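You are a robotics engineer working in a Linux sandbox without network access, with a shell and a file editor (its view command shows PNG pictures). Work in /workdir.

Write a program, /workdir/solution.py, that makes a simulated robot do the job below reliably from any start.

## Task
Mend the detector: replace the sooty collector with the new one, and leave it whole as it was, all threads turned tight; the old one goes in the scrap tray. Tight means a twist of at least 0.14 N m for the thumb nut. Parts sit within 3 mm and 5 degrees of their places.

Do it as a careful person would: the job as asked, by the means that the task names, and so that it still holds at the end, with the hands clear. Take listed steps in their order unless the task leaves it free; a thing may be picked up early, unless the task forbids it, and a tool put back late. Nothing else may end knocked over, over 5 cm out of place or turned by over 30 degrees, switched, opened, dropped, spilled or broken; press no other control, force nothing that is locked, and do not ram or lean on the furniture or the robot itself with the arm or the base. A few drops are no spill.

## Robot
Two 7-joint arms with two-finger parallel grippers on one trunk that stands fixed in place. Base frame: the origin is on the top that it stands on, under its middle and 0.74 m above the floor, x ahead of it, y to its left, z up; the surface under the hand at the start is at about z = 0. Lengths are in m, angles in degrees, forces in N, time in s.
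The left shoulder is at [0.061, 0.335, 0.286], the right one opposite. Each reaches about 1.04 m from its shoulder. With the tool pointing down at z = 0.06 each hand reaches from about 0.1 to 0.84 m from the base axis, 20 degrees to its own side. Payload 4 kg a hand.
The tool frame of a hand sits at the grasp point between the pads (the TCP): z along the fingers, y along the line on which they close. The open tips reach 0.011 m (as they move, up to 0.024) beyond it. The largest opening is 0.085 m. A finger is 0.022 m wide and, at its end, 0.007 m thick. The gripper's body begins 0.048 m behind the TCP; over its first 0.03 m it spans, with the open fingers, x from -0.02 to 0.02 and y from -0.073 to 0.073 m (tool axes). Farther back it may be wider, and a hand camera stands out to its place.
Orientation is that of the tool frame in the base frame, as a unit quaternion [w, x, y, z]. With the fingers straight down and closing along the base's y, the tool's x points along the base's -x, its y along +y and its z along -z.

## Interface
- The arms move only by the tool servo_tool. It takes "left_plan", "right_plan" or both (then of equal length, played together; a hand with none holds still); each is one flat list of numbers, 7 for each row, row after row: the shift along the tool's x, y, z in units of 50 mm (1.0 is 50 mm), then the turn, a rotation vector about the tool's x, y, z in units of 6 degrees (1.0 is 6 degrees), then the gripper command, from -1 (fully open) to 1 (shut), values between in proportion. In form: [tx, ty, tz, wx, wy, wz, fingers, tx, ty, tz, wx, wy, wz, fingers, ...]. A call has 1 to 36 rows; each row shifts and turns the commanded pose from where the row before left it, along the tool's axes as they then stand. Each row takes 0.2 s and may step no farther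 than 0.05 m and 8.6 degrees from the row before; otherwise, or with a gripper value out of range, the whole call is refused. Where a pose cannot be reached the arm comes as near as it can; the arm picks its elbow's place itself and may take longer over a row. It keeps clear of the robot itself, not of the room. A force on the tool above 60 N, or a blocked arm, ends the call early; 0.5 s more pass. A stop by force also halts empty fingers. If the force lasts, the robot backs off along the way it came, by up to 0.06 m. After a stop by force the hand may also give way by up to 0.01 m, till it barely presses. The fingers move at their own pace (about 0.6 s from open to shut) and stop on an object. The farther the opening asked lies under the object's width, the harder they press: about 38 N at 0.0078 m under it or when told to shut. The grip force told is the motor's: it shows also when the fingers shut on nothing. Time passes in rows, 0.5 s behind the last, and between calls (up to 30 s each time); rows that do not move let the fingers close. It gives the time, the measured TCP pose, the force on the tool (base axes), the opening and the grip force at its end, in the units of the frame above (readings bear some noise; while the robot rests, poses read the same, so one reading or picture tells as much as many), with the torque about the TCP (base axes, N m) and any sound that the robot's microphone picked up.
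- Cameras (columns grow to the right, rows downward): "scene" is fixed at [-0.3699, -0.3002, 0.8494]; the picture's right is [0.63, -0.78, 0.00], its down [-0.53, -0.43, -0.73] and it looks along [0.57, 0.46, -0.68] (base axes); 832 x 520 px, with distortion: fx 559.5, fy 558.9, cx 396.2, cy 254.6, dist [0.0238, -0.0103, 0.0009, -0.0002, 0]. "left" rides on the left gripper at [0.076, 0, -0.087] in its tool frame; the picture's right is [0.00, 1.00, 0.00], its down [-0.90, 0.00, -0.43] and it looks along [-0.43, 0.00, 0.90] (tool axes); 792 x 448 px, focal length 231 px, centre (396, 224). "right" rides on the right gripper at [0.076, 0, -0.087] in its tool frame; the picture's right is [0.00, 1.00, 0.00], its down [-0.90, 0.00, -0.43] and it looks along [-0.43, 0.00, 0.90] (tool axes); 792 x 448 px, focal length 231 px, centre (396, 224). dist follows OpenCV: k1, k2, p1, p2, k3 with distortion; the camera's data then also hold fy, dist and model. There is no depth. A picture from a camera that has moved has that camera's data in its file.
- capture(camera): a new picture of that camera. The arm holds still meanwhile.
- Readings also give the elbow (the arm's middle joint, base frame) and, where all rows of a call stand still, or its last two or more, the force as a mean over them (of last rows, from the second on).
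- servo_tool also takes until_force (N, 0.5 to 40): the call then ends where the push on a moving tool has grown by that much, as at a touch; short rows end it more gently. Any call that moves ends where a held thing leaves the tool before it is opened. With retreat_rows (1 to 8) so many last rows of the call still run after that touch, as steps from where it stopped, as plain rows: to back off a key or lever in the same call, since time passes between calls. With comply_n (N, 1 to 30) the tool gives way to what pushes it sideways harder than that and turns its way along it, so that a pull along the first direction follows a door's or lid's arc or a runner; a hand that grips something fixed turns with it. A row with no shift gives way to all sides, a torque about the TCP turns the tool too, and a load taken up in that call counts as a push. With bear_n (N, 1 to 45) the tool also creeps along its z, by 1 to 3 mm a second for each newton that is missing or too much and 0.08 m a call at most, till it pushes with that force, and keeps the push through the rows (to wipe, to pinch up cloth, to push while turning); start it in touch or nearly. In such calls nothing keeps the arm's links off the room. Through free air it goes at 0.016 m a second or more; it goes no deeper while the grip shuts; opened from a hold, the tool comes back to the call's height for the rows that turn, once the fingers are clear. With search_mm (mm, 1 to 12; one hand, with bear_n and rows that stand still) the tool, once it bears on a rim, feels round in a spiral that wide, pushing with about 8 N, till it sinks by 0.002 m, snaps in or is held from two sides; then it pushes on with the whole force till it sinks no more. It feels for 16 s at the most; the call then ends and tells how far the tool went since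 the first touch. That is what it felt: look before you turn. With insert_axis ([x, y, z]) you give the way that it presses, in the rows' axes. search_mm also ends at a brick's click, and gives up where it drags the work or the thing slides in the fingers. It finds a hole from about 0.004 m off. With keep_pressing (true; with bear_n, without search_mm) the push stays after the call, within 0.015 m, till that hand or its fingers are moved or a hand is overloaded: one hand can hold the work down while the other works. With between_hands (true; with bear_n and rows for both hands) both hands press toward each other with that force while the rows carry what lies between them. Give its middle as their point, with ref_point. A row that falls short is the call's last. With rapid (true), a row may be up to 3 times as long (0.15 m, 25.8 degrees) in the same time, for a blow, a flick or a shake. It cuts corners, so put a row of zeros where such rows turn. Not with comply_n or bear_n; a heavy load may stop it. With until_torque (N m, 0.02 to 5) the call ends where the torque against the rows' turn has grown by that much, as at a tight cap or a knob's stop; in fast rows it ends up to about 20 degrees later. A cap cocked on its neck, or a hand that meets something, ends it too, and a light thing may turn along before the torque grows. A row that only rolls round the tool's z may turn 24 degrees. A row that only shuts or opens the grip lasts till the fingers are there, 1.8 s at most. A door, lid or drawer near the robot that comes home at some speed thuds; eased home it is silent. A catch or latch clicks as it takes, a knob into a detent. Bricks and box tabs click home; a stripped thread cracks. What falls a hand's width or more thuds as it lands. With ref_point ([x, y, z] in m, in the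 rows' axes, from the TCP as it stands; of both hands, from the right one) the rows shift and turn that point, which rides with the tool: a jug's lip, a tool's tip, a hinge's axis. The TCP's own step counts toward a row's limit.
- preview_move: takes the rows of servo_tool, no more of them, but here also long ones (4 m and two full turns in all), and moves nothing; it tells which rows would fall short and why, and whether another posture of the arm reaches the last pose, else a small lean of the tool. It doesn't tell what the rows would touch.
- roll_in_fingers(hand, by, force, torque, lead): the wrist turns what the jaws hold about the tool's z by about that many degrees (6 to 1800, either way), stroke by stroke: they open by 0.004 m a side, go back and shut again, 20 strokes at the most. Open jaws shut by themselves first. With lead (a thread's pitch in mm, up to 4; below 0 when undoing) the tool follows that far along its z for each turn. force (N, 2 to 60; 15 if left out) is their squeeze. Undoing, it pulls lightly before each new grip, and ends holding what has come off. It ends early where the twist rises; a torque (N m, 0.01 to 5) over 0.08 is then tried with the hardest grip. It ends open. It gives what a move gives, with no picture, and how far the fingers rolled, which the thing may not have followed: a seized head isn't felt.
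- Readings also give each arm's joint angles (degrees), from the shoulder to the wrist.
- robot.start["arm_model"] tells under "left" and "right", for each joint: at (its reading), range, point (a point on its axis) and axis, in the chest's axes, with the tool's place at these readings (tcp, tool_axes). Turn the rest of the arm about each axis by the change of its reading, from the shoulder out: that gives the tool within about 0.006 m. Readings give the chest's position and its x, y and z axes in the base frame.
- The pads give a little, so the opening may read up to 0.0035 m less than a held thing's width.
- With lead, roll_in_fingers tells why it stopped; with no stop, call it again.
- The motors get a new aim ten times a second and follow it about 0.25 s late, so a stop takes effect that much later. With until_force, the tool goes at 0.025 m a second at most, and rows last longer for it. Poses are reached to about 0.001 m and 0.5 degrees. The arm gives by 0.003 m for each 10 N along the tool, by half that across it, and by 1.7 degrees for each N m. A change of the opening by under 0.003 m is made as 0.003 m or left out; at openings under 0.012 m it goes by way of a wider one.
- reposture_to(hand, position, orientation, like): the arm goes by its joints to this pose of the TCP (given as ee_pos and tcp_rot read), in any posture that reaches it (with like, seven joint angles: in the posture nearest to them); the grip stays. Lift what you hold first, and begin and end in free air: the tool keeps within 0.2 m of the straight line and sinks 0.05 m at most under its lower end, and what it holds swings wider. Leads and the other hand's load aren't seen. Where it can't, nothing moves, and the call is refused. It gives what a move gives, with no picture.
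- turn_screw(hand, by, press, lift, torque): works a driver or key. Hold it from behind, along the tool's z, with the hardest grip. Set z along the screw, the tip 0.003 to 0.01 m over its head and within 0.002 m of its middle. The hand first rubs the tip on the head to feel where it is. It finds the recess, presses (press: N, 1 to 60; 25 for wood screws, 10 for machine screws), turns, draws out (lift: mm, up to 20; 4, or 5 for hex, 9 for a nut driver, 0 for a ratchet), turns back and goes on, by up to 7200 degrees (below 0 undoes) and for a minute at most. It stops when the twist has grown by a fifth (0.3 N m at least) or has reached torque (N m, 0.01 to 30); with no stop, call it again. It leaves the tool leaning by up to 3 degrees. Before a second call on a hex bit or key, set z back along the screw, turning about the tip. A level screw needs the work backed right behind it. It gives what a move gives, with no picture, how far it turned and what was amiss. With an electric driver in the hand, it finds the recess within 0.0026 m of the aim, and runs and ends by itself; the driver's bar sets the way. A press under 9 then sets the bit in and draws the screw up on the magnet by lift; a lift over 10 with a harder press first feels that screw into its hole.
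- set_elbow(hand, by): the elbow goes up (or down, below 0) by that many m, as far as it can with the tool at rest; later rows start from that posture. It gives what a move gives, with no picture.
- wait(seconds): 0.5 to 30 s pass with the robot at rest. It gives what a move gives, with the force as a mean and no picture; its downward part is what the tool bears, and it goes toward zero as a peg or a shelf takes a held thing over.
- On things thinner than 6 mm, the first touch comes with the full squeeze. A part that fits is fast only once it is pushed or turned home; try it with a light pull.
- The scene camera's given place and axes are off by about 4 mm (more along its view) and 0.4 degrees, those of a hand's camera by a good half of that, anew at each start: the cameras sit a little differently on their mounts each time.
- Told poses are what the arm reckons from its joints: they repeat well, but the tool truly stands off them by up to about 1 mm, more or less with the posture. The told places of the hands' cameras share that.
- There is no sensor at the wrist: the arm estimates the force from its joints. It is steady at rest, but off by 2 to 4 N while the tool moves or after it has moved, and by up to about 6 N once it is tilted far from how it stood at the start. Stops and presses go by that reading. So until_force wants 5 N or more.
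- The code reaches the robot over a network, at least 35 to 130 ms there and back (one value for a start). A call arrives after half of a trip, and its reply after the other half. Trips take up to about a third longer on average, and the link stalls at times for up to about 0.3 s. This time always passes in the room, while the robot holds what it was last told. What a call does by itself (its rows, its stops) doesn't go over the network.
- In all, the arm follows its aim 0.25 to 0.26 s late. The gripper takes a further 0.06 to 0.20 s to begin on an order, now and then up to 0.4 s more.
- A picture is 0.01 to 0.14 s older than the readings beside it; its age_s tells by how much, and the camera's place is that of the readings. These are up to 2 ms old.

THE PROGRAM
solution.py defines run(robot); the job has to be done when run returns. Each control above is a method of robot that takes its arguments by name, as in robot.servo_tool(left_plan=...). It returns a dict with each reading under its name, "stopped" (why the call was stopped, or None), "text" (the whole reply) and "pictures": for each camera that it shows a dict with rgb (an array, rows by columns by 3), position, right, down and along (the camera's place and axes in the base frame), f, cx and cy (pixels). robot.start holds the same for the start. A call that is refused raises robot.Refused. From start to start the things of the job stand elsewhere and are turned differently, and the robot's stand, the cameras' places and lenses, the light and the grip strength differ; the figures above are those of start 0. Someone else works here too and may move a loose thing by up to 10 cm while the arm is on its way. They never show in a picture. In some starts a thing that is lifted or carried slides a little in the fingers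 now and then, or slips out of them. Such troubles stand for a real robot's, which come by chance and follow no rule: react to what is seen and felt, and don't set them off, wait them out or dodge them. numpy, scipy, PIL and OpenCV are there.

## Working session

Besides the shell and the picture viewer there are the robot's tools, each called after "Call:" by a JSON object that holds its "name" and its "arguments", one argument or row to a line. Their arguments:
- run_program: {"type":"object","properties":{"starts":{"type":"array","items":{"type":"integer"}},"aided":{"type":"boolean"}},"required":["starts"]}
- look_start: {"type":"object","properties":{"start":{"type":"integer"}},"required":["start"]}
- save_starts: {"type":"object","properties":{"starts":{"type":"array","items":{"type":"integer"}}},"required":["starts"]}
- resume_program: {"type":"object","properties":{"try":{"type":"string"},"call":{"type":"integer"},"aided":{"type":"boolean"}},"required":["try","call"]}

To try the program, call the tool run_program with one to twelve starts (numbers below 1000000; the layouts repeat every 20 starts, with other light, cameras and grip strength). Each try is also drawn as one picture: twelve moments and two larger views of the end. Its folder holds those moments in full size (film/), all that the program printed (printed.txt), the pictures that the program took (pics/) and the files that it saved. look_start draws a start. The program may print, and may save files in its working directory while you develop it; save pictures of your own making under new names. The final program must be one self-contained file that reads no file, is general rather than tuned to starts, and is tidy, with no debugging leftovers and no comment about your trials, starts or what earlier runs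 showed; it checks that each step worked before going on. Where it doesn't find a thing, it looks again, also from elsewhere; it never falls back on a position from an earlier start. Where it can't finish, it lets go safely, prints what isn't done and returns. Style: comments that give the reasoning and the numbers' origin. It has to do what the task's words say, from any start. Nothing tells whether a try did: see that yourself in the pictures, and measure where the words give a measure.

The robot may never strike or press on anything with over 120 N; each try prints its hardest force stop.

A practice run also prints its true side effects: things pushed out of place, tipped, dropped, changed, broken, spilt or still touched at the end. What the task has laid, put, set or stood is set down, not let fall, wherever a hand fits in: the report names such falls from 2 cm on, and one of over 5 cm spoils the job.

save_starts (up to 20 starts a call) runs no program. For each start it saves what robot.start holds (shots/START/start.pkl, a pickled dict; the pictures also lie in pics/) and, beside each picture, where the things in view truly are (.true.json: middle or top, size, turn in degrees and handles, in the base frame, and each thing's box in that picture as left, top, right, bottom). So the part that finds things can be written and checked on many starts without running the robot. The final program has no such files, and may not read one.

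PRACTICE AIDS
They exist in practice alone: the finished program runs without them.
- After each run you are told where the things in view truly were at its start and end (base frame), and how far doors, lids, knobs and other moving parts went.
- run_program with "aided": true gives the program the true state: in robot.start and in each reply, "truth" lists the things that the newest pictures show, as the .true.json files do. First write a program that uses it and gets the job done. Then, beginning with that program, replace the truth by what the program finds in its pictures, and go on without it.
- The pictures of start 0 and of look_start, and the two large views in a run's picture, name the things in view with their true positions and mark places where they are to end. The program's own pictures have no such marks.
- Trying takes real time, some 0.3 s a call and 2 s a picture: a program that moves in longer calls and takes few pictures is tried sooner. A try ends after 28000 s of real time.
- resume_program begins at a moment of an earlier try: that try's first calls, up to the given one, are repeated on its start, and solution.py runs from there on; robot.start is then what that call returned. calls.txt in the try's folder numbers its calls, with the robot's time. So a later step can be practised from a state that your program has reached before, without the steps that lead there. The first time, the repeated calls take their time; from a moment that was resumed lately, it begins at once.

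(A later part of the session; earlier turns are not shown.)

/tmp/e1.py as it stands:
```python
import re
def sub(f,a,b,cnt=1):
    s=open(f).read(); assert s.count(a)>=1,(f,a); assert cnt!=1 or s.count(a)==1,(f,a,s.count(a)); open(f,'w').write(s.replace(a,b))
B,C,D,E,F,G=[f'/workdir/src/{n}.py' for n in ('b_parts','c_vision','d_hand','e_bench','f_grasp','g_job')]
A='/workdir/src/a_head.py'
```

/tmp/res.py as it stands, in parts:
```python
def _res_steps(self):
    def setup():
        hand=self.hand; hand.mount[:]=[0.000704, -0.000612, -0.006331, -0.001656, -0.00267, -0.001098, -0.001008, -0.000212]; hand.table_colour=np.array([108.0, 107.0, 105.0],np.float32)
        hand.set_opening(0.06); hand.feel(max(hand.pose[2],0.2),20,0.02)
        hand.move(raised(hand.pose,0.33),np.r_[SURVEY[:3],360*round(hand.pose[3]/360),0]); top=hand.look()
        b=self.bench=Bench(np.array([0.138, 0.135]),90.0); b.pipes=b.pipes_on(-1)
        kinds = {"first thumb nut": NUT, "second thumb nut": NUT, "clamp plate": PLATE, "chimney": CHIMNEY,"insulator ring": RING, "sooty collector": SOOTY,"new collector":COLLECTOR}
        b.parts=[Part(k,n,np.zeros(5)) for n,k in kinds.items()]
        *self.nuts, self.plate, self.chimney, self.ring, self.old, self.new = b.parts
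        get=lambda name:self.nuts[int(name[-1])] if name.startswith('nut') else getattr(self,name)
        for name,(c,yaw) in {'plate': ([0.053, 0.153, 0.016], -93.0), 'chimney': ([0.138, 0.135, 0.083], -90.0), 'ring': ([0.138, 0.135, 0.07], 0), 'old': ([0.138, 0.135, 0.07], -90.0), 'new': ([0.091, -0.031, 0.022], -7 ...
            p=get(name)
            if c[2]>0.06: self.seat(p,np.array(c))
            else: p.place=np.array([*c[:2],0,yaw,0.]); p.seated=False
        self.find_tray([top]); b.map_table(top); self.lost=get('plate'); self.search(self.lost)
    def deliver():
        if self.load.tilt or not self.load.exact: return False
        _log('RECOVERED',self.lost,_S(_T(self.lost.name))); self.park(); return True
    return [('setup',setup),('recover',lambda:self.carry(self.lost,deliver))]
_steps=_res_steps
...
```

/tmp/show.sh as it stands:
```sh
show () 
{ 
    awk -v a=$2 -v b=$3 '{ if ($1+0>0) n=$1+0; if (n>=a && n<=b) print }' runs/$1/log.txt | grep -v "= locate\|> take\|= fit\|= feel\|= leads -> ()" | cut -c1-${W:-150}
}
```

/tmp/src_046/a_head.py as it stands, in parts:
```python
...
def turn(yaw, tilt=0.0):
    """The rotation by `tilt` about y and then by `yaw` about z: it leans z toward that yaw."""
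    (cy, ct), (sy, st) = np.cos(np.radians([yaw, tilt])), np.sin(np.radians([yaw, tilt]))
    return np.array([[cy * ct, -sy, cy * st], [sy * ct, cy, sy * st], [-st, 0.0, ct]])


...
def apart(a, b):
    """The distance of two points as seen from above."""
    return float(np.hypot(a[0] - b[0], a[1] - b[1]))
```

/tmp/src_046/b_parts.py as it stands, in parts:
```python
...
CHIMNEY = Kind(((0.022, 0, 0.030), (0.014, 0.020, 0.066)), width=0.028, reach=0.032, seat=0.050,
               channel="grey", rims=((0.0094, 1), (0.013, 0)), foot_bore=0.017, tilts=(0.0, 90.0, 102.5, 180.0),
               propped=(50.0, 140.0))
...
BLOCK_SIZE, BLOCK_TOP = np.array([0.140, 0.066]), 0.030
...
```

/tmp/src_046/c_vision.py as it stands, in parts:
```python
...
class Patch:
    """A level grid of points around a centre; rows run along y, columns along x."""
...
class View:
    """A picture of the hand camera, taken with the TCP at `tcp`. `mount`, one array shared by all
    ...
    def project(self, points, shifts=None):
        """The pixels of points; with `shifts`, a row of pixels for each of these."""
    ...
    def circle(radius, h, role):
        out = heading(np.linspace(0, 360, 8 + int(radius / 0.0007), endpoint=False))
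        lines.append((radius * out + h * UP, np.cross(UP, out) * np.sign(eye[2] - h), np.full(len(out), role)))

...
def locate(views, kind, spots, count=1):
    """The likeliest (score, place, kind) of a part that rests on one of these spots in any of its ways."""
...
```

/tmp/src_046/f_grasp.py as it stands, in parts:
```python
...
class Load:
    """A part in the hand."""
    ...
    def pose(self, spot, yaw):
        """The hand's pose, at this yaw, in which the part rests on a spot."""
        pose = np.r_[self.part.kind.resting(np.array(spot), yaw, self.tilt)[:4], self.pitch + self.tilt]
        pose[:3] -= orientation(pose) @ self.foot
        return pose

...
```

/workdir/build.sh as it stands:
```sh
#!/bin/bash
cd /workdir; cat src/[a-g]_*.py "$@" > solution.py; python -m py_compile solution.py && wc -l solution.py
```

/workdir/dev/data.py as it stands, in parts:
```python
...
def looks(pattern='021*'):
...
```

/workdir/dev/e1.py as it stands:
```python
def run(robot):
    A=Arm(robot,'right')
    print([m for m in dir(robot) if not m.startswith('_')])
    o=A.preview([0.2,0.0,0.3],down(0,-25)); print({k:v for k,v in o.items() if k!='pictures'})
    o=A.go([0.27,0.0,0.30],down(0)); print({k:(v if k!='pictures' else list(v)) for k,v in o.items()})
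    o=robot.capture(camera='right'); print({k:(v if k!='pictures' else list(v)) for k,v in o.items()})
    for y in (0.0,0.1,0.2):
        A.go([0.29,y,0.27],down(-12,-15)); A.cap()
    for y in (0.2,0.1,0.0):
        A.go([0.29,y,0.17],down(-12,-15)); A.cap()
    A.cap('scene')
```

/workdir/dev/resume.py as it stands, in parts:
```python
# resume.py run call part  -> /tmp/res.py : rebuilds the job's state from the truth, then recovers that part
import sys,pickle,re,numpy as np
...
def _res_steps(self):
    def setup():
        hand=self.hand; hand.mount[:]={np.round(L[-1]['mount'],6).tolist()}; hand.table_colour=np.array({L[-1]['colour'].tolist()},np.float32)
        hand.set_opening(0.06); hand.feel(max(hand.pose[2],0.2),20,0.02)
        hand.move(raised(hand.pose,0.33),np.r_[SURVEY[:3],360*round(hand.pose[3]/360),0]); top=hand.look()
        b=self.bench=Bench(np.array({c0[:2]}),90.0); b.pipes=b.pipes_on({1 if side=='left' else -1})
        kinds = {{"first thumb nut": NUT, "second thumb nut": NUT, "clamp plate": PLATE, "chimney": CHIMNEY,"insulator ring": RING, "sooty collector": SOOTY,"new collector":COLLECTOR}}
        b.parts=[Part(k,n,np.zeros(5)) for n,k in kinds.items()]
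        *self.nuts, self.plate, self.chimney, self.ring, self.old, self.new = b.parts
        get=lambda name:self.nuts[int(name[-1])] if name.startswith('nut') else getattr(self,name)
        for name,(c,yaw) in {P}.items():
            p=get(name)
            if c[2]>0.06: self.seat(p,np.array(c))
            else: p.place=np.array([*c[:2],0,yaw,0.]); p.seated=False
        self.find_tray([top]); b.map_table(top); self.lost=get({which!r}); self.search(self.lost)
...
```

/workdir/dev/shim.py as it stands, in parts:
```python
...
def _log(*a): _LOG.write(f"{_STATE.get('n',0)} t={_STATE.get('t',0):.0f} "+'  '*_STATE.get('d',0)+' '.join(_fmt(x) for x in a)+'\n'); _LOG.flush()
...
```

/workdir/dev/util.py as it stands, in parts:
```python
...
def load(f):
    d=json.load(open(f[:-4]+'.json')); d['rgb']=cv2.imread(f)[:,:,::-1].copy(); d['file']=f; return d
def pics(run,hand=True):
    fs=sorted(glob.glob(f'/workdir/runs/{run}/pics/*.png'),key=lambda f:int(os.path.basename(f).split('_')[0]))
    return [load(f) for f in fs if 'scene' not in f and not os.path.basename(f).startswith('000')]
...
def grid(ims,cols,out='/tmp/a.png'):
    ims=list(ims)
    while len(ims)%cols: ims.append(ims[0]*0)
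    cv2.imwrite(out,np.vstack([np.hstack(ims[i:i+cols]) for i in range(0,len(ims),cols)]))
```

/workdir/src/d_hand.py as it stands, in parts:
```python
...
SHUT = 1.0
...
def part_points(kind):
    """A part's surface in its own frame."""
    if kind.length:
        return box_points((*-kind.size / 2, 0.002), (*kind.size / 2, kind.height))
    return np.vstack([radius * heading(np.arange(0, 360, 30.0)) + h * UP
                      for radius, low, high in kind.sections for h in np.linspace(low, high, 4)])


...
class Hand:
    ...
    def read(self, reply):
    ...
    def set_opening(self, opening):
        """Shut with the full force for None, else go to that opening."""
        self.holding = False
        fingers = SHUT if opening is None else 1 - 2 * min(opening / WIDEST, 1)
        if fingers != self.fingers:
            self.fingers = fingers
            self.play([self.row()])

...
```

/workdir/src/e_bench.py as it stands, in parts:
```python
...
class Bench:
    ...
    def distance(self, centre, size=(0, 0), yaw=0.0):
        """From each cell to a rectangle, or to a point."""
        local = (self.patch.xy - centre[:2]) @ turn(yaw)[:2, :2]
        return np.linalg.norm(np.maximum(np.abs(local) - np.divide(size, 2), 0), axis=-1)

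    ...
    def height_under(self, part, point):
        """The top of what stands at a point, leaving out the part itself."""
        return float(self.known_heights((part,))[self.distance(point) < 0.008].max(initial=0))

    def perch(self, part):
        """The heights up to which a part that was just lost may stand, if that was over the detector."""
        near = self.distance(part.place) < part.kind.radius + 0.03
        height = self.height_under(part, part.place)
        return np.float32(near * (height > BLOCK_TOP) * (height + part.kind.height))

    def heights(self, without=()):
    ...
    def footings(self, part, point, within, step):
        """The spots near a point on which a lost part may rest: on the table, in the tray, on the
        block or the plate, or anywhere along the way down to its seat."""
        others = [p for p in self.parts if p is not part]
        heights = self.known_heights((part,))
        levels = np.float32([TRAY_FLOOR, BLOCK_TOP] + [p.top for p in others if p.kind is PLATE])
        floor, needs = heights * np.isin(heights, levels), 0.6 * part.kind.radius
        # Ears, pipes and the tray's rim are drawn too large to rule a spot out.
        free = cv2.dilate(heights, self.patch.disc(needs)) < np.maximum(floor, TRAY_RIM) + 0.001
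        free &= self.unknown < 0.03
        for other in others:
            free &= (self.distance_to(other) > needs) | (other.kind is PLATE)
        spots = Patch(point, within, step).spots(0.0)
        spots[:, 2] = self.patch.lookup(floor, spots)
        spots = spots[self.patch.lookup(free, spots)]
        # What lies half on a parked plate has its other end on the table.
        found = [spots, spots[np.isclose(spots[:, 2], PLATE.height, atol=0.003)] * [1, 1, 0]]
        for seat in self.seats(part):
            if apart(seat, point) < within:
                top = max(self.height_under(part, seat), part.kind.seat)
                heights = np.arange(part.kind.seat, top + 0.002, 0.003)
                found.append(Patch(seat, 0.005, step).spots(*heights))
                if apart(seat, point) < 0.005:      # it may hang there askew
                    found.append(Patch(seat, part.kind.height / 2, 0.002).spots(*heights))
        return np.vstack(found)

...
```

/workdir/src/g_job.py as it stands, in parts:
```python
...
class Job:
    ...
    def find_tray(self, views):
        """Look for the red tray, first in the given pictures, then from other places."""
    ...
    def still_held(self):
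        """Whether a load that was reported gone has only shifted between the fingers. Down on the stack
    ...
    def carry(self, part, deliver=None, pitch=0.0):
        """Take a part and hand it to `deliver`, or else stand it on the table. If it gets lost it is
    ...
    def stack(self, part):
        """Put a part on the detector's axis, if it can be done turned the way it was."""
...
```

```bash
cd /workdir; cat > /tmp/e2.py <<'EOF'
exec(open('/tmp/e1.py').read())
sub(E,"""        \"\"\"The heights up to which a part that was just lost may stand, if that was over the detector.\"\"\"
        near = self.distance(part.place) < part.kind.radius + 0.03
        height = self.height_under(part, part.place)
        return np.float32(near * (height > BLOCK_TOP) * (height + part.kind.height))
""","""        \"\"\"The heights that a part may reach which was lost over the detector and may have stayed on it.\"\"\"
        near = (self.distance(part.place) < part.kind.radius + 0.03) & (apart(part.place, self.centre) < 0.06)
        return np.float32(near * (self.height_under(part, part.place) + part.kind.height))
""")
EOF
python /tmp/e2.py && ./build.sh; cat > /tmp/perch.py <<'EOF'
import sys,pickle,glob,time; sys.path.insert(0,'/workdir/dev')
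from util import *
src=''.join(open(f).read() for f in sorted(glob.glob('/workdir/src/[a-g]_*.py'))); exec(src)
run='047_start316'; L=pickle.load(open(f'/workdir/runs/{run}/looks.pkl','rb')); P=pics(run)
idx=[i for i,l in enumerate(L) if 384<=l['n']<=391]; print(idx,len(L),len(P))
views=[View(P[i],L[i]['pose'][:3],L[i]['mount'],L[i]['colour']) for i in idx]
seat=np.array([0.1377,0.1851])
for step in (0.002,0.003):
    spots=Patch(seat,0.033,step).spots(*np.arange(0.05,0.094,0.003)); t=time.time()
    r=locate(views,CHIMNEY,spots,3); print(step,len(spots),round(time.time()-t))
    for s,p,k in r: print(round(s,3),p.round(3),(p[:3]+0.033*turn(*p[3:])[:,2]).round(3))
ims=[]
for i,v in zip(idx,views):
    im=P[i]['rgb'][:,:,::-1].copy(); s,p,k=r[0]
    uv=v.project(part_points(CHIMNEY)@turn(*p[3:]).T+p[:3]); c=uv.mean(0).astype(int)
    im=cv2.resize(im,None,fx=3,fy=3,interpolation=cv2.INTER_CUBIC)
    for u in uv: cv2.circle(im,tuple((u*3+1).astype(int)),1,(0,0,255),-1)
    x,y=np.clip(c*3-240,0,None); ims.append(cv2.resize(im[y:y+480,x:x+480],(480,480)))
grid(ims,2)
EOF
python /tmp/perch.py
```

```text
1933 solution.py
[11, 12] 56 56
0.002 18375 19
0.448 [ 1.36000e-01  1.85000e-01  6.80000e-02 -1.32113e+02  4.12780e+01] [0.122 0.169 0.092]
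0.378 [ 1.35000e-01  1.82000e-01  7.90000e-02 -1.40616e+02  2.94300e+01] [0.123 0.172 0.108]
0.241 [1.25e-01 1.73e-01 1.13e-01 4.70e+01 1.46e+02] [0.138 0.186 0.085]
0.003 7935 9
0.448 [ 1.36000e-01  1.85000e-01  6.80000e-02 -1.32113e+02  4.12780e+01] [0.122 0.169 0.092]
0.378 [ 1.35000e-01  1.82000e-01  7.90000e-02 -1.40616e+02  2.94300e+01] [0.123 0.172 0.108]
0.331 [1.2400e-01 1.7300e-01 1.1700e-01 4.4593e+01 1.6032e+02] [0.132 0.181 0.086]
```

View /tmp/a.png

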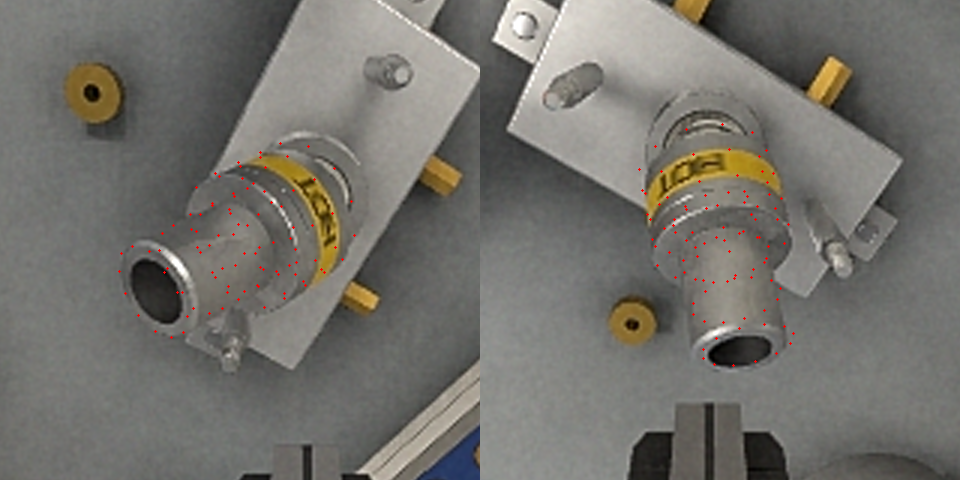

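```bash
cd /workdir; python dev/resume.py 047_start316 383 chimney; python - <<'EOF'
s=open('/tmp/res.py').read()
s=s.replace("self.lost=get('chimney'); self.search","self.lost=get('chimney'); self.seat(self.lost,b.centre); self.search")
s=s.replace("return [('setup',setup),('recover',lambda:self.carry(self.lost,deliver))]","return [('setup',setup),('recover',lambda:self.carry(self.lost,deliver)),('ring',lambda:self.carry(self.ring))]")
open('/tmp/res.py','w').write(s)
EOF
./build.sh dev/shim.py /tmp/res.py
```

```text
{'plate': ([0.274, -0.117, 0.005], -30.0), 'chimney': ([0.121, 0.169, 0.097], -86.0), 'ring': ([0.138, 0.185, 0.07], 0), 'old': ([0.138, 0.185, 0.07], -90.0), 'new': ([0.158, -0.009, 0.022], 64.0), 'nut0': ([0.226, 0.316, 0.007], 0), 'nut1': ([0.05, 0.172, 0.007], 0)}
2061 solution.py
```

Call:
{"name": "resume_program", "arguments": {
  "try": "047_start316",
  "call": 383,
  "aided": true
}}

```text
start 316: the program ran to its end; ended at 812 s after 92 calls; force stops 0; side effects: none; picture: runs/049_start316/film.png
truly, at the start (base frame, m): new collector middle [0.158, -0.009, 0.022], turned 64.0 degrees; detector chimney middle [0.138, 0.185, 0.083], turned -90.0 degrees; clamp plate middle [0.138, 0.185, 0.085], turned -90.0 degrees; thumb nut middle [0.138, 0.135, 0.097], turned -90.0 degrees; scrap tray top [0.118, -0.115, 0.004], turned -90.0 degrees; leaflet middle [0.359, 0.214, 0.133], turned -101.0 degrees; scrap tray middle [0.118, -0.115, 0.013], turned -90.0 degrees
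truly, at the end (base frame, m): new collector middle [0.158, -0.009, 0.022], turned 64.0 degrees; detector chimney middle [0.121, 0.169, 0.097], turned -86.0 degrees; clamp plate middle [0.274, -0.117, 0.005], turned -30.0 degrees; thumb nut middle [0.226, 0.316, 0.007], turned -148.0 degrees; thumb nut middle [0.05, 0.172, 0.007], turned 29.0 degrees; sooty collector middle [0.134, 0.181, 0.072], turned -90.0 degrees; scrap tray top [0.118, -0.115, 0.004], turned -90.0 degrees; leaflet middle [0.359, 0.214, 0.133], turned -101.0 degrees; scrap tray middle [0.118, -0.115, 0.013], turned -90.0 degrees
Stopped while recover: could not find the chimney.
Not done: recover; ring.
```

```bash
cd /workdir; . /tmp/show.sh; W=190 show 049_start316 0 60 | grep -v "preview" | head -50
```

```text
0 t=0 STEP setup
          T 
5 t=573 = find_tray -> None ([0.1170 -0.1140] 92.000) 
5 t=573 > search chimney
5 t=573   > confirm chimney [0.1380 0.1850 0.0920 0.0 0.0]
7 t=579     = approach -> O(0.0 [0.1630 0.1850 0.2180 0.0 0.0] t0 g0) 
11 t=585     = approach -> O(0.0 [0.1380 0.1600 0.2180 -90.0 0.0] t0 g0) 
13 t=586     = sight -> True chimney [0.1359 0.1849 0.0635 -133.0 38.0] 
          T detec[0.121, 0.169, 0.097]y-86.0t35 cpu23
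13 t=586   < confirm -> (True (V V)) 
13 t=586 STEP recover
          T insul[0.138, 0.185, 0.051]y-91.0t7 new c[0.158, -0.009, 0.022]y64.0t0 detec[0.121, 0.169, 0.097]y-86.0t35 clamp[0.274, -0.117, 0.005]y-30.0t0 thumb[0.226, 0.316, 0.007]y-148.0t0 
13 t=586 > carry chimney f
14 t=609     = approach -> None 
16 t=618     = approach -> O(1.9 [0.1302 0.1788 0.1011 47.0 0.0] t38 g62 ROUGH) 
18 t=619     = sight -> True chimney [0.1151 0.1682 0.1077 28.4 136.7] 
          T detec[0.121, 0.169, 0.097]y-86.0t35 
18 t=619     > confirm chimney [0.1151 0.1682 0.1077 28.4 136.7]
20 t=624       = approach -> O(1.5 [0.1567 0.1915 0.1827 30.0 0.0] t0 g0) 
24 t=631       = approach -> O(1.5 [0.1475 0.1573 0.1827 -60.0 0.0] t0 g0) 
26 t=632       = sight -> False chimney [0.1151 0.1682 0.1077 28.4 136.7] 
          T detec[0.121, 0.169, 0.097]y-86.0t35 
26 t=632     < confirm -> (False (V V)) 
26 t=632     ! reach_for Lost 
26 t=632   ! take Lost 
26 t=632   > search chimney
28 t=638     = approach -> O(0.0 [0.1276 0.1466 0.2200 -60.0 0.0] t0 g0) 
30 t=639     = leads -> ((0.297 [0.1185 0.1714 0.1125 43.0 146.0]) (-0.010 [0.1922 0.2099 0.0660 0.0 180.0]) (0.168 [0.1169 0.1721 0.1275 49.0 146.0]) (0.169 [0.1151 0.1735 0.1425 14.0 146.0
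32 t=647     = approach -> O(0.0 [0.2125 -0.0217 0.2200 -60.0 0.0] t0 g0) 
34 t=648     = leads -> ((0.191 [0.1809 0.1116 0.0596 80.0 140.0]) (0.144 [0.2591 -0.0968 0.0269 137.0 50.0]) (0.148 [0.2213 -0.0640 0.0710 -68.4 142.7]) (0.219 [0.1546 -0.0716 0.0040 0.0 0.
36 t=657     = approach -> O(0.0 [0.2125 0.1383 0.2200 -60.0 0.0] t0 g0) 
38 t=658     = leads -> ((0.280 [0.0930 0.1773 0.0577 178.6 136.7]) (0.221 [0.0649 0.1768 0.0161 27.1 47.2]) (0.206 [0.1255 0.1735 0.1096 43.0 140.0]) (0.272 [0.0622 0.1733 0.0161 -1.1 47.2]
40 t=668     = approach -> O(0.0 [0.2125 -0.1817 0.2200 -60.0 0.0] t0 g0) 
42 t=668     = leads -> ((0.155 [0.2971 -0.1299 0.0253 160.0 44.0]) (0.100 [0.3080 -0.1425 0.0189 153.9 59.1]) (0.213 [0.2535 -0.1151 0.0100 0.0 0.0]) (0.135 [0.2787 -0.1398 0.0710 19.6 142.
44 t=680     = approach -> O(0.0 [0.0925 0.0983 0.2200 -60.0 0.0] t0 g0) 
46 t=680     = leads -> ((0.235 [0.1158 0.1680 0.1110 48.6 142.7]) (0.235 [0.2041 0.2251 0.0000 0.0 0.0]) (0.146 [0.1921 0.2131 0.0000 0.0 0.0]) (0.191 [0.1681 0.2111 0.0300 0.0 0.0])) cpu5
48 t=690     = approach -> O(0.0 [0.0925 -0.1417 0.2200 -60.0 0.0] t0 g0) 
50 t=691     = leads -> ((0.156 [0.2842 -0.1345 0.0169 151.0 50.0]) (0.132 [0.1990 -0.0992 0.0720 18.2 144.7]) (0.113 [0.2559 -0.1099 0.0169 160.0 50.0]) (0.136 [0.2660 -0.1340 0.0596 -6.0 1
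52 t=704     = approach -> O(0.8 [0.2589 0.1600 0.2060 -180.0 15.0] t0 g0) 
54 t=706     = leads -> ((0.142 [0.2720 0.2805 0.0596 143.0 140.0]) (0.125 [0.2457 -0.0410 0.0559 -114.0 134.0]) (0.093 [0.1766 -0.1046 0.0577 -101.6 136.7]) (0.135 [0.2490 -0.0667 0.0191 -1
56 t=714     = approach -> O(0.0 [0.3150 -0.1600 0.2200 -180.0 0.0] t0 g0) 
58 t=715     = leads -> ((0.224 [0.3218 -0.1448 0.0660 0.0 180.0]) (0.189 [0.2467 -0.1016 0.0169 331.0 50.0]) (0.256 [0.2928 -0.1258 0.0000 0.0 0.0]) (0.157 [0.2731 -0.1181 0.0725 146.0 146.
60 t=724     = approach -> O(0.8 [0.2395 0.3098 0.2060 -120.0 15.0] t0 g0) 
```

```bash
cd /workdir; cat > /tmp/e2.py <<'EOF'
exec(open('/tmp/e1.py').read())
sub(E,"""                if apart(seat, point) < 0.005:      # it may hang there askew
                    found.append(Patch(seat, part.kind.height / 2, 0.002).spots(*heights))
""","""                if apart(seat, point) < part.kind.height / 2 and point[2] >= part.kind.seat - 0.003:
                    found.append(Patch(seat, part.kind.height / 2, 0.002).spots(*heights))      # hanging askew
""")
EOF
python /tmp/e2.py && ./build.sh dev/shim.py /tmp/res.py
```

```text
2061 solution.py
```

Call:
{"name": "resume_program", "arguments": {
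  "try": "047_start316",
  "call": 383,
  "aided": true
}}

```text
start 316: the program ran to its end; ended at 795 s after 110 calls; force stops 0; side effects: none; picture: runs/050_start316/film.png
truly, at the start (base frame, m): new collector middle [0.158, -0.009, 0.022], turned 64.0 degrees; detector chimney middle [0.138, 0.185, 0.083], turned -90.0 degrees; clamp plate middle [0.138, 0.185, 0.085], turned -90.0 degrees; thumb nut middle [0.138, 0.135, 0.097], turned -90.0 degrees; scrap tray top [0.118, -0.115, 0.004], turned -90.0 degrees; leaflet middle [0.359, 0.214, 0.133], turned -101.0 degrees; scrap tray middle [0.118, -0.115, 0.013], turned -90.0 degrees
truly, at the end (base frame, m): insulator ring middle [0.139, 0.186, 0.054], turned -99.0 degrees; new collector middle [0.158, -0.009, 0.022], turned 64.0 degrees; insulator ring middle [-0.025, 0.216, 0.015], turned -98.0 degrees; detector chimney middle [0.031, 0.104, 0.033], turned -91.0 degrees; clamp plate middle [0.274, -0.117, 0.005], turned -30.0 degrees; thumb nut middle [0.226, 0.316, 0.007], turned -148.0 degrees; thumb nut middle [0.05, 0.172, 0.007], turned 29.0 degrees; sooty collector middle [-0.028, 0.217, 0.014], turned -98.0 degrees; scrap tray top [0.118, -0.115, 0.004], turned -90.0 degrees; leaflet middle [0.359, 0.214, 0.133], turned -101.0 degrees; scrap tray middle [0.118, -0.115, 0.013], turned -90.0 degrees
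The collector is replaced, both nuts are tight and the old collector is in the tray.
```

```bash
cd /workdir; . /tmp/show.sh; W=190 show 050_start316 13 200 | grep -v "preview\|leads" | head -70
```

```text
13 t=586     = sight -> True chimney [0.1364 0.1805 0.0627 -139.0 35.3] 
          T detec[0.121, 0.169, 0.097]y-86.0t35 cpu21
13 t=586   < confirm -> (True (V V)) 
13 t=586 STEP recover
          T insul[0.138, 0.185, 0.051]y-91.0t7 new c[0.158, -0.009, 0.022]y64.0t0 insul[0.135, 0.182, 0.069]y-84.0t15 detec[0.121, 0.169, 0.097]y-86.0t35 clamp[0.274, -0.117, 0.005]y-30.0t0 
13 t=586 > carry chimney f
14 t=606     = approach -> None 
16 t=613     = approach -> O(4.0 [0.1220 0.1680 0.1013 -49.0 0.0] t35 g82 ROUGH) 
19 t=615     = sight -> True chimney [0.1103 0.1818 0.1096 347.0 140.0] 
          T detec[0.121, 0.169, 0.097]y-86.0t35 
19 t=615     > confirm chimney [0.1103 0.1818 0.1096 347.0 140.0]
21 t=621       = approach -> O(1.5 [0.1310 0.1520 0.1837 -90.0 0.0] t0 g0) 
25 t=627       = approach -> O(1.5 [0.1060 0.1770 0.1837 -180.0 0.0] t0 g0) 
27 t=628       = sight -> True chimney [0.1376 0.1821 0.0665 -140.0 38.0] 
          T detec[0.121, 0.169, 0.097]y-86.0t35 cpu23
27 t=628     < confirm -> (True (V V)) 
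28 t=649     = approach -> None 
30 t=658     = approach -> O(4.0 [0.1220 0.1690 0.1041 -50.0 0.0] t38 g83 ROUGH) 
35 t=664     = reach_for -> (O(4.0 [0.1220 0.1690 0.1041 -50.0 0.0] t38 g83 ROUGH) False) chimney [0.1376 0.1821 0.0665 -140.0 38.0] cpu35
37 t=667     = grip -> None 46.000 [-0.0206 0.0000 0.0450] 38.120 -38.000 False 
38 t=670   > park 0.000
41 t=681     = approach -> O(4.3 [0.3659 -0.2639 0.0586 -60.0 0.1] t0 g63) 
44 t=687     = set_down [0.3659 -0.2639 0.0586 -60.0 0.1] -> None [0.3658 -0.2645 0.0942 -60.1 0.1] 
47 t=695     = approach -> O(0.0 [0.3671 -0.2641 0.0580 -240.1 0.0] t0 g46) 
49 t=696     = sight -> True chimney [0.3648 -0.2631 -0.0000 119.9 0.0] 
          T detec[0.365, -0.264, 0.033]y-97.0t0 
53 t=702     = reach_for -> (O(0.0 [0.3648 -0.2631 0.0580 -240.1 0.0] t0 g46) True) chimney [0.3647 -0.2629 -0.0005 119.9 0.0] 
55 t=705     = grip -> None 27.600 [-0.0003 0.0000 0.0590] 0.016 0.000 True 
56 t=707   RECOVERED chimney 
          T detec[0.355, -0.272, 0.036]y-108.0t9
56 t=707   > park
58    reply ['stopped in row 1 (right hand): the held thing left the tool; the commanded pose is now the measured one']
58 t=710     ! approach Lost 
58 t=710   ! park Lost 
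59 t=712   > search chimney
61 t=715     = approach -> O(0.0 [0.3523 -0.2411 0.2200 -240.0 0.0] t0 g0) 
63 t=716     > confirm chimney [0.3522 -0.2710 0.0000 0.0 0.0]
65 t=722       = approach -> O(0.0 [0.3397 -0.2494 0.1260 -240.0 0.0] t0 g0) 
69 t=728       = approach -> O(0.0 [0.3305 -0.2835 0.1260 -150.0 0.0] t0 g0) 
71 t=729       = sight -> True chimney [0.3526 -0.2717 -0.0000 0.0 0.0] 
          T detec[0.353, -0.271, 0.033]y-107.0t0 
71 t=729     < confirm -> (True (V V)) 
74 t=737     = approach -> O(0.7 [0.3526 -0.2717 0.0580 -135.0 0.0] t0 g46) 
76 t=738     = sight -> True chimney [0.3524 -0.2716 -0.0000 0.0 0.0] 
          T detec[0.353, -0.271, 0.033]y-107.0t0 
80 t=743     = reach_for -> (O(0.7 [0.3524 -0.2716 0.0580 -135.0 0.0] t0 g46) True) chimney [0.3525 -0.2715 0.0001 -0.0 0.0] cpu3
82 t=746     = grip -> None 27.900 [0.0004 0.0000 0.0581] 0.106 0.000 True 
83 t=748   RECOVERED chimney 
          T detec[0.353, -0.272, 0.07]y-107.0t0
83 t=748   > park
86 t=760     = approach -> O(1.0 [0.0297 0.1036 0.0581 -120.0 0.1] t0 g46) 
89 t=766     = set_down [0.0297 0.1036 0.0581 -120.0 0.1] -> None [0.0301 0.1036 0.1083 -120.0 0.1] 
89 t=766 STEP ring
          T insul[0.137, 0.184, 0.056]y-83.0t35 new c[0.158, -0.009, 0.022]y64.0t0 insul[0.129, 0.177, 0.069]y-76.0t35 detec[0.031, 0.104, 0.033]y-91.0t0 clamp[0.274, -0.117, 0.005]y-30.0t0 
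89 t=766 > carry insulator ring
92 t=770     = approach -> O(0.0 [0.1380 0.1850 0.0850 -120.0 0.0] t0 g47) 
96 t=774     = reach_for -> (O(0.0 [0.1380 0.1850 0.0850 -120.0 0.0] t0 g47) False) insulator ring [0.1380 0.1850 0.0590 90.0 0.0] 
98 t=776     = grip -> None 30.000 [-0.0004 0.0000 0.0258] 0.057 0.000 False 
99 t=779   > park 0.000
105 t=787     = approach -> O(1.1 [-0.0016 0.2160 0.0258 -180.0 0.1] t0 g48) 
108 t=790     = set_down [-0.0016 0.2160 0.0258 -180.0 0.1] -> None [-0.0013 0.2167 0.0949 -180.2 -0.1] 
108 t=790 > withdraw
110    reply ['right hand out of reach, approached as far as the arm can: row 4 (row 4: the arm would meet the other arm; short by 0.01 m and 0.0 degrees)']
END T insul[0.139, 0.186, 0.054]y-99.0t25 new c[0.158, -0.009, 0.022]y64.0t0 insul[-0.025, 0.216, 0.015]y-98.0t90 detec[0.031, 0.104, 0.033]y-91.0t0 clamp[0.274, -0.117, 0.005]y-30.0t0 thumb
```

```bash
cd /workdir; python - <<'EOF'
import re
s=open('/tmp/res.py').read()
P={'plate':([0.138,0.185,0.085],90),'chimney':([0.138,0.185,0.083],0),'ring':([0.138,0.185,0.07],0),'new':([0.138,0.185,0.07],0),'old':([0.114,-0.09,0.026],0),'nut0':([0.227,0.317,0.007],0),'nut1':([0.05,0.172,0.007],0)}
s=re.sub(r"for name,\(c,yaw\) in \{.*\}\.items",f"for name,(c,yaw) in {P}.items",s)
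a=s.index("        hand.set_opening(0.06)"); b=s.index("        b=self.bench")
move=s[a:b]; s=s[:a]+s[b:]
s=s.replace("        self.find_tray([top])","        hand.fingers=SHUT; self.plate.seated=False; self.load=Load(self.plate,np.array([0,0,0.0245]),0.0,0.0); _log('HELD',self.still_held()); self.plate.seat_yaw=hand.pose[3]\n"+move+"        self.find_tray([top])")
s=s.replace("self.lost=get('chimney'); self.seat(self.lost,b.centre); self.search","self.lost=self.plate; self.search")
s=s.replace("('recover',lambda:self.carry(self.lost,deliver)),('ring',lambda:self.carry(self.ring))","('plate',lambda:self.stack(self.plate))")
open('/tmp/res2.py','w').write(s)
EOF
./build.sh dev/shim.py /tmp/res2.py
```

```text
2062 solution.py
```

Call:
{"name": "resume_program", "arguments": {
  "try": "046_start316",
  "call": 511,
  "aided": true
}}

```text
start 316: the program ran to its end; ended at 919 s after 82 calls; force stops 0; side effects: none; picture: runs/051_start316/film.png
truly, at the start (base frame, m): new collector middle [0.158, -0.009, 0.022], turned 64.0 degrees; detector chimney middle [0.138, 0.185, 0.083], turned -90.0 degrees; clamp plate middle [0.138, 0.185, 0.085], turned -90.0 degrees; thumb nut middle [0.138, 0.135, 0.097], turned -90.0 degrees; scrap tray top [0.118, -0.115, 0.004], turned -90.0 degrees; leaflet middle [0.359, 0.214, 0.133], turned -101.0 degrees; scrap tray middle [0.118, -0.115, 0.013], turned -90.0 degrees
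truly, at the end (base frame, m): new collector middle [0.138, 0.185, 0.07], turned 64.0 degrees; detector chimney middle [0.138, 0.185, 0.083], turned -91.0 degrees; clamp plate middle [0.137, 0.186, 0.085], turned 90.0 degrees; thumb nut middle [0.227, 0.317, 0.007], turned -147.0 degrees; thumb nut middle [0.05, 0.172, 0.007], turned 27.0 degrees; sooty collector middle [0.114, -0.09, 0.026], turned 1.0 degrees; scrap tray top [0.118, -0.115, 0.004], turned -90.0 degrees; leaflet middle [0.359, 0.214, 0.133], turned -101.0 degrees; scrap tray middle [0.118, -0.115, 0.013], turned -90.0 degrees
The collector is replaced, both nuts are tight and the old collector is in the tray.
```

```bash
cd /workdir; . /tmp/show.sh; W=170 show 051_start316 0 200 | grep -v "preview\|leads" | head -50
```

```text
0 t=0 STEP setup
          T 
2 t=773 HELD False
6 t=781 = find_tray -> None ([0.1170 -0.1140] 92.000) 
6 t=781 > search clamp plate
6 t=781   > confirm clamp plate [0.1380 0.1850 0.1160 0.0 0.0]
8 t=787     = approach -> O(0.0 [0.1630 0.1850 0.1860 0.0 0.0] t0 g0) 
12 t=794     = approach -> O(0.0 [0.1380 0.1600 0.1860 -90.0 0.0] t0 g0) 
14 t=795     = sight -> True clamp plate [0.1381 0.1858 0.0800 89.3 0.0] 
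          T clamp[0.138, 0.186, 0.085]y-90.0t0 
14 t=795   < confirm -> (True (V V)) 
14 t=795 STEP plate
          T new c[0.138, 0.185, 0.07]y64.0t0 detec[0.138, 0.185, 0.083]y-90.0t0 clamp[0.138, 0.186, 0.085]y-90.0t0 thumb[0.227, 0.317, 0.007]y-147.0t0 thumb[0.05, 0.172, 
14 t=795 > carry clamp plate f
16 t=799     = approach -> O(0.0 [0.1380 0.1850 0.1045 -90.0 0.0] t0 g60) 
20 t=804     = reach_for -> (O(0.0 [0.1380 0.1850 0.1045 -90.0 0.0] t0 g60) False) clamp plate [0.1380 0.1850 0.0800 90.0 0.0] 
22 t=806     = grip -> None 42.000 [-0.0005 0.0000 0.0255] -0.081 0.000 False 
23 t=810   > fit_on [0.1380 0.1850 0.0800] ((0 -450.000) (3 -270.000) (0 -90.000) (3 90.000) (0 270.000))
23 t=810   < fit_on -> False 
23 t=810   > park 0.000
25    reply ['stopped in row 24 (right hand): the held thing left the tool; the commanded pose is now the measured one']
25 t=817     ! approach Lost 
25 t=817   ! park Lost 
26 t=818   > search clamp plate
28 t=822     = approach -> O(0.0 [0.2505 -0.1107 0.2200 -60.0 0.0] t0 g0) 
30 t=823     > confirm clamp plate [0.2371 -0.0752 0.0000 132.0 0.0]
32 t=828       = approach -> O(0.0 [0.2496 -0.0969 0.0700 -60.0 0.0] t0 g0) 
36 t=835       = approach -> O(0.0 [0.2121 -0.0752 0.0700 -180.0 0.0] t0 g0) 
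38 t=836       = sight -> True clamp plate [0.2353 -0.0771 0.0000 129.9 0.0] 
          T clamp[0.236, -0.077, 0.005]y-50.0t0 
38 t=836     < confirm -> (True (V V)) 
41 t=842     = approach -> O(4.2 [0.2382 -0.0805 0.0263 -230.1 -12.0] t0 g60) 
43 t=843     = sight -> True clamp plate [0.2343 -0.0745 -0.0000 129.9 0.0] 
          T clamp[0.236, -0.077, 0.005]y-50.0t0 
47 t=847     = reach_for -> (O(4.2 [0.2372 -0.0780 0.0263 -230.1 -12.0] t0 g60) True) clamp plate [0.2342 -0.0744 -0.0007 129.9 0.0] 
49 t=850     = grip -> None 42.000 [0.0002 0.0000 0.0272] -11.959 0.000 False 
50 t=852   > fit_on [0.1380 0.1850 0.0800] ((0 -450.009) (3 -270.009) (0 -90.009) (3 89.991) (0 269.991))
50 t=852   < fit_on -> False 
50 t=852   > park 0.000
52 t=856     = approach -> O(3.1 [0.3047 -0.1408 0.0267 -240.0 -12.0] t0 g60) 
55 t=860     = set_down [0.3047 -0.1408 0.0267 -240.0 -12.0] -> None [0.3037 -0.1403 0.0763 -240.1 -11.9] 
57 t=863     = approach -> O(0.0 [0.3012 -0.1355 0.0245 -240.1 0.0] t0 g60) 
59 t=864     = sight -> True clamp plate [0.3029 -0.1376 0.0000 119.7 0.0] 
          T clamp[0.303, -0.139, 0.005]y-60.0t0 
63 t=869     = reach_for -> (O(0.0 [0.3029 -0.1376 0.0245 -240.3 0.0] t0 g60) True) clamp plate [0.3028 -0.1376 -0.0003 119.7 0.0] 
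65 t=871     = grip -> None 42.000 [0.0004 0.0000 0.0251] -0.182 0.000 True 
66 t=873   > fit_on [0.1380 0.1850 0.0800] ((0 -449.998) (3 -269.998) (0 -89.998) (3 90.002) (0 270.002))
69 t=883     = approach -> O(0.0 [0.1380 0.1846 0.1451 -90.0 -0.2] t0 g60) 
71 t=884     stray mm 0.535 K0.042 0.009
71 t=884     = load_stray 0.009 -> 0.001 [0.1388 0.1853 0.1316 269.8 -0.1] 
```

```bash
cd /workdir; (python dev/mock.py 6 0 19 > /tmp/m1.txt 2>&1 &) ; python dev/mock.py 10 16 15 > /tmp/m2.txt 2>&1; sleep 20; grep -h "OK\|FAIL\|!!\|Error" /tmp/m1.txt /tmp/m2.txt | cut -c1-330
```

```text
10 OK sim 325s previews 64 bad 18 cpu 103 [('first t', 0.24, 0.3), ('second ', 0.22, 0.1), ('clamp p', 0.03, 0.17), ('chimney', 0.25, 0.18), ('insulat', 0.27, 0.06), ('sooty c', 0.18, -0.02), ('new col', 0.09, 0.06)]
15 OK sim 306s previews 44 bad 0 cpu 95 [('first t', 0.16, 0.17), ('second ', 0.19, 0.23), ('clamp p', 0.19, 0.33), ('chimney', 0.14, -0.02), ('insulat', 0.13, 0.22), ('sooty c', 0.02, -0.14)]
```

```bash
cd /workdir; sleep 45; grep -h "OK\|FAIL\|!!\|Error" /tmp/m1.txt /tmp/m2.txt | cut -c1-330; tail -3 /tmp/m1.txt | cut -c1-200; tail -5 /tmp/m2.txt | cut -c1-200; pgrep -f mock.py; sed -n 120,140p dev/mock.py
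```

```text
10 OK sim 325s previews 64 bad 18 cpu 103 [('first t', 0.24, 0.3), ('second ', 0.22, 0.1), ('clamp p', 0.03, 0.17), ('chimney', 0.25, 0.18), ('insulat', 0.27, 0.06), ('sooty c', 0.18, -0.02), ('new col', 0.09, 0.06)]
15 OK sim 306s previews 44 bad 0 cpu 95 [('first t', 0.16, 0.17), ('second ', 0.19, 0.23), ('clamp p', 0.19, 0.33), ('chimney', 0.14, -0.02), ('insulat', 0.13, 0.22), ('sooty c', 0.02, -0.14)]
10 OK sim 325s previews 64 bad 18 cpu 103 [('first t', 0.24, 0.3), ('second ', 0.22, 0.1), ('clamp p', 0.03, 0.17), ('chimney', 0.25, 0.18), ('insulat', 0.27, 0.06), ('sooty c', 0.18, -0.02), ('new co
15 OK sim 306s previews 44 bad 0 cpu 95 [('first t', 0.16, 0.17), ('second ', 0.19, 0.23), ('clamp p', 0.19, 0.33), ('chimney', 0.14, -0.02), ('insulat', 0.13, 0.22), ('sooty c', 0.02, -0.14)]
14581
V=False
def picture(job,out):
    b=job.bench; h=np.maximum(b.known_heights(),b.unknown)
    im=np.dstack([np.clip(h*2000,0,255),b.bare*120,np.clip(b.unknown*900,0,255)]).astype(np.uint8)
    return cv2.flip(cv2.transpose(im),-1)[60:420]
if __name__=='__main__':
    V='-v' in sys.argv; ims=[]
    for n in [int(a) for a in sys.argv[1:] if a!='-v'] or range(20):
        job=play(n,V)
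        if job: im=picture(job,None).copy(); cv2.putText(im,str(n),(5,20),0,0.7,(255,255,255),2); ims.append(im)
    grid(ims,min(4,len(ims)))
```

```bash
cd /workdir; for i in $(seq 40); do pgrep -f mock.py >/dev/null || break; sleep 5; done; cut -c1-300 /tmp/m1.txt | tail; ./build.sh dev/shim.py; rm -rf /tmp/src_052; cp -r src /tmp/src_052
```

```text
6 OK sim 343s previews 46 bad 0 cpu 100 [('first t', 0.05, 0.14), ('second ', -0.0, 0.18), ('clamp p', 0.37, -0.36), ('chimney', 0.06, 0.07), ('insulat', 0.16, -0.04), ('sooty c', 0.12, -0.14), ('new col', -0.02, 0.12)]
0 OK sim 285s previews 44 bad 0 cpu 97 [('first t', 0.05, 0.14), ('second ', 0.24, 0.23), ('clamp p', 0.22, 0.31), ('chimney', 0.19, -0.04), ('insulat', 0.01, 0.2), ('sooty c', 0.12, -0.14)]
19 OK sim 289s previews 44 bad 0 cpu 97 [('first t', 0.16, -0.12), ('second ', 0.19, -0.18), ('clamp p', 0.21, -0.07), ('chimney', 0.16, -0.25), ('insulat', 0.13, -0.06), ('sooty c', 0.08, 0.14)]
2034 solution.py
```

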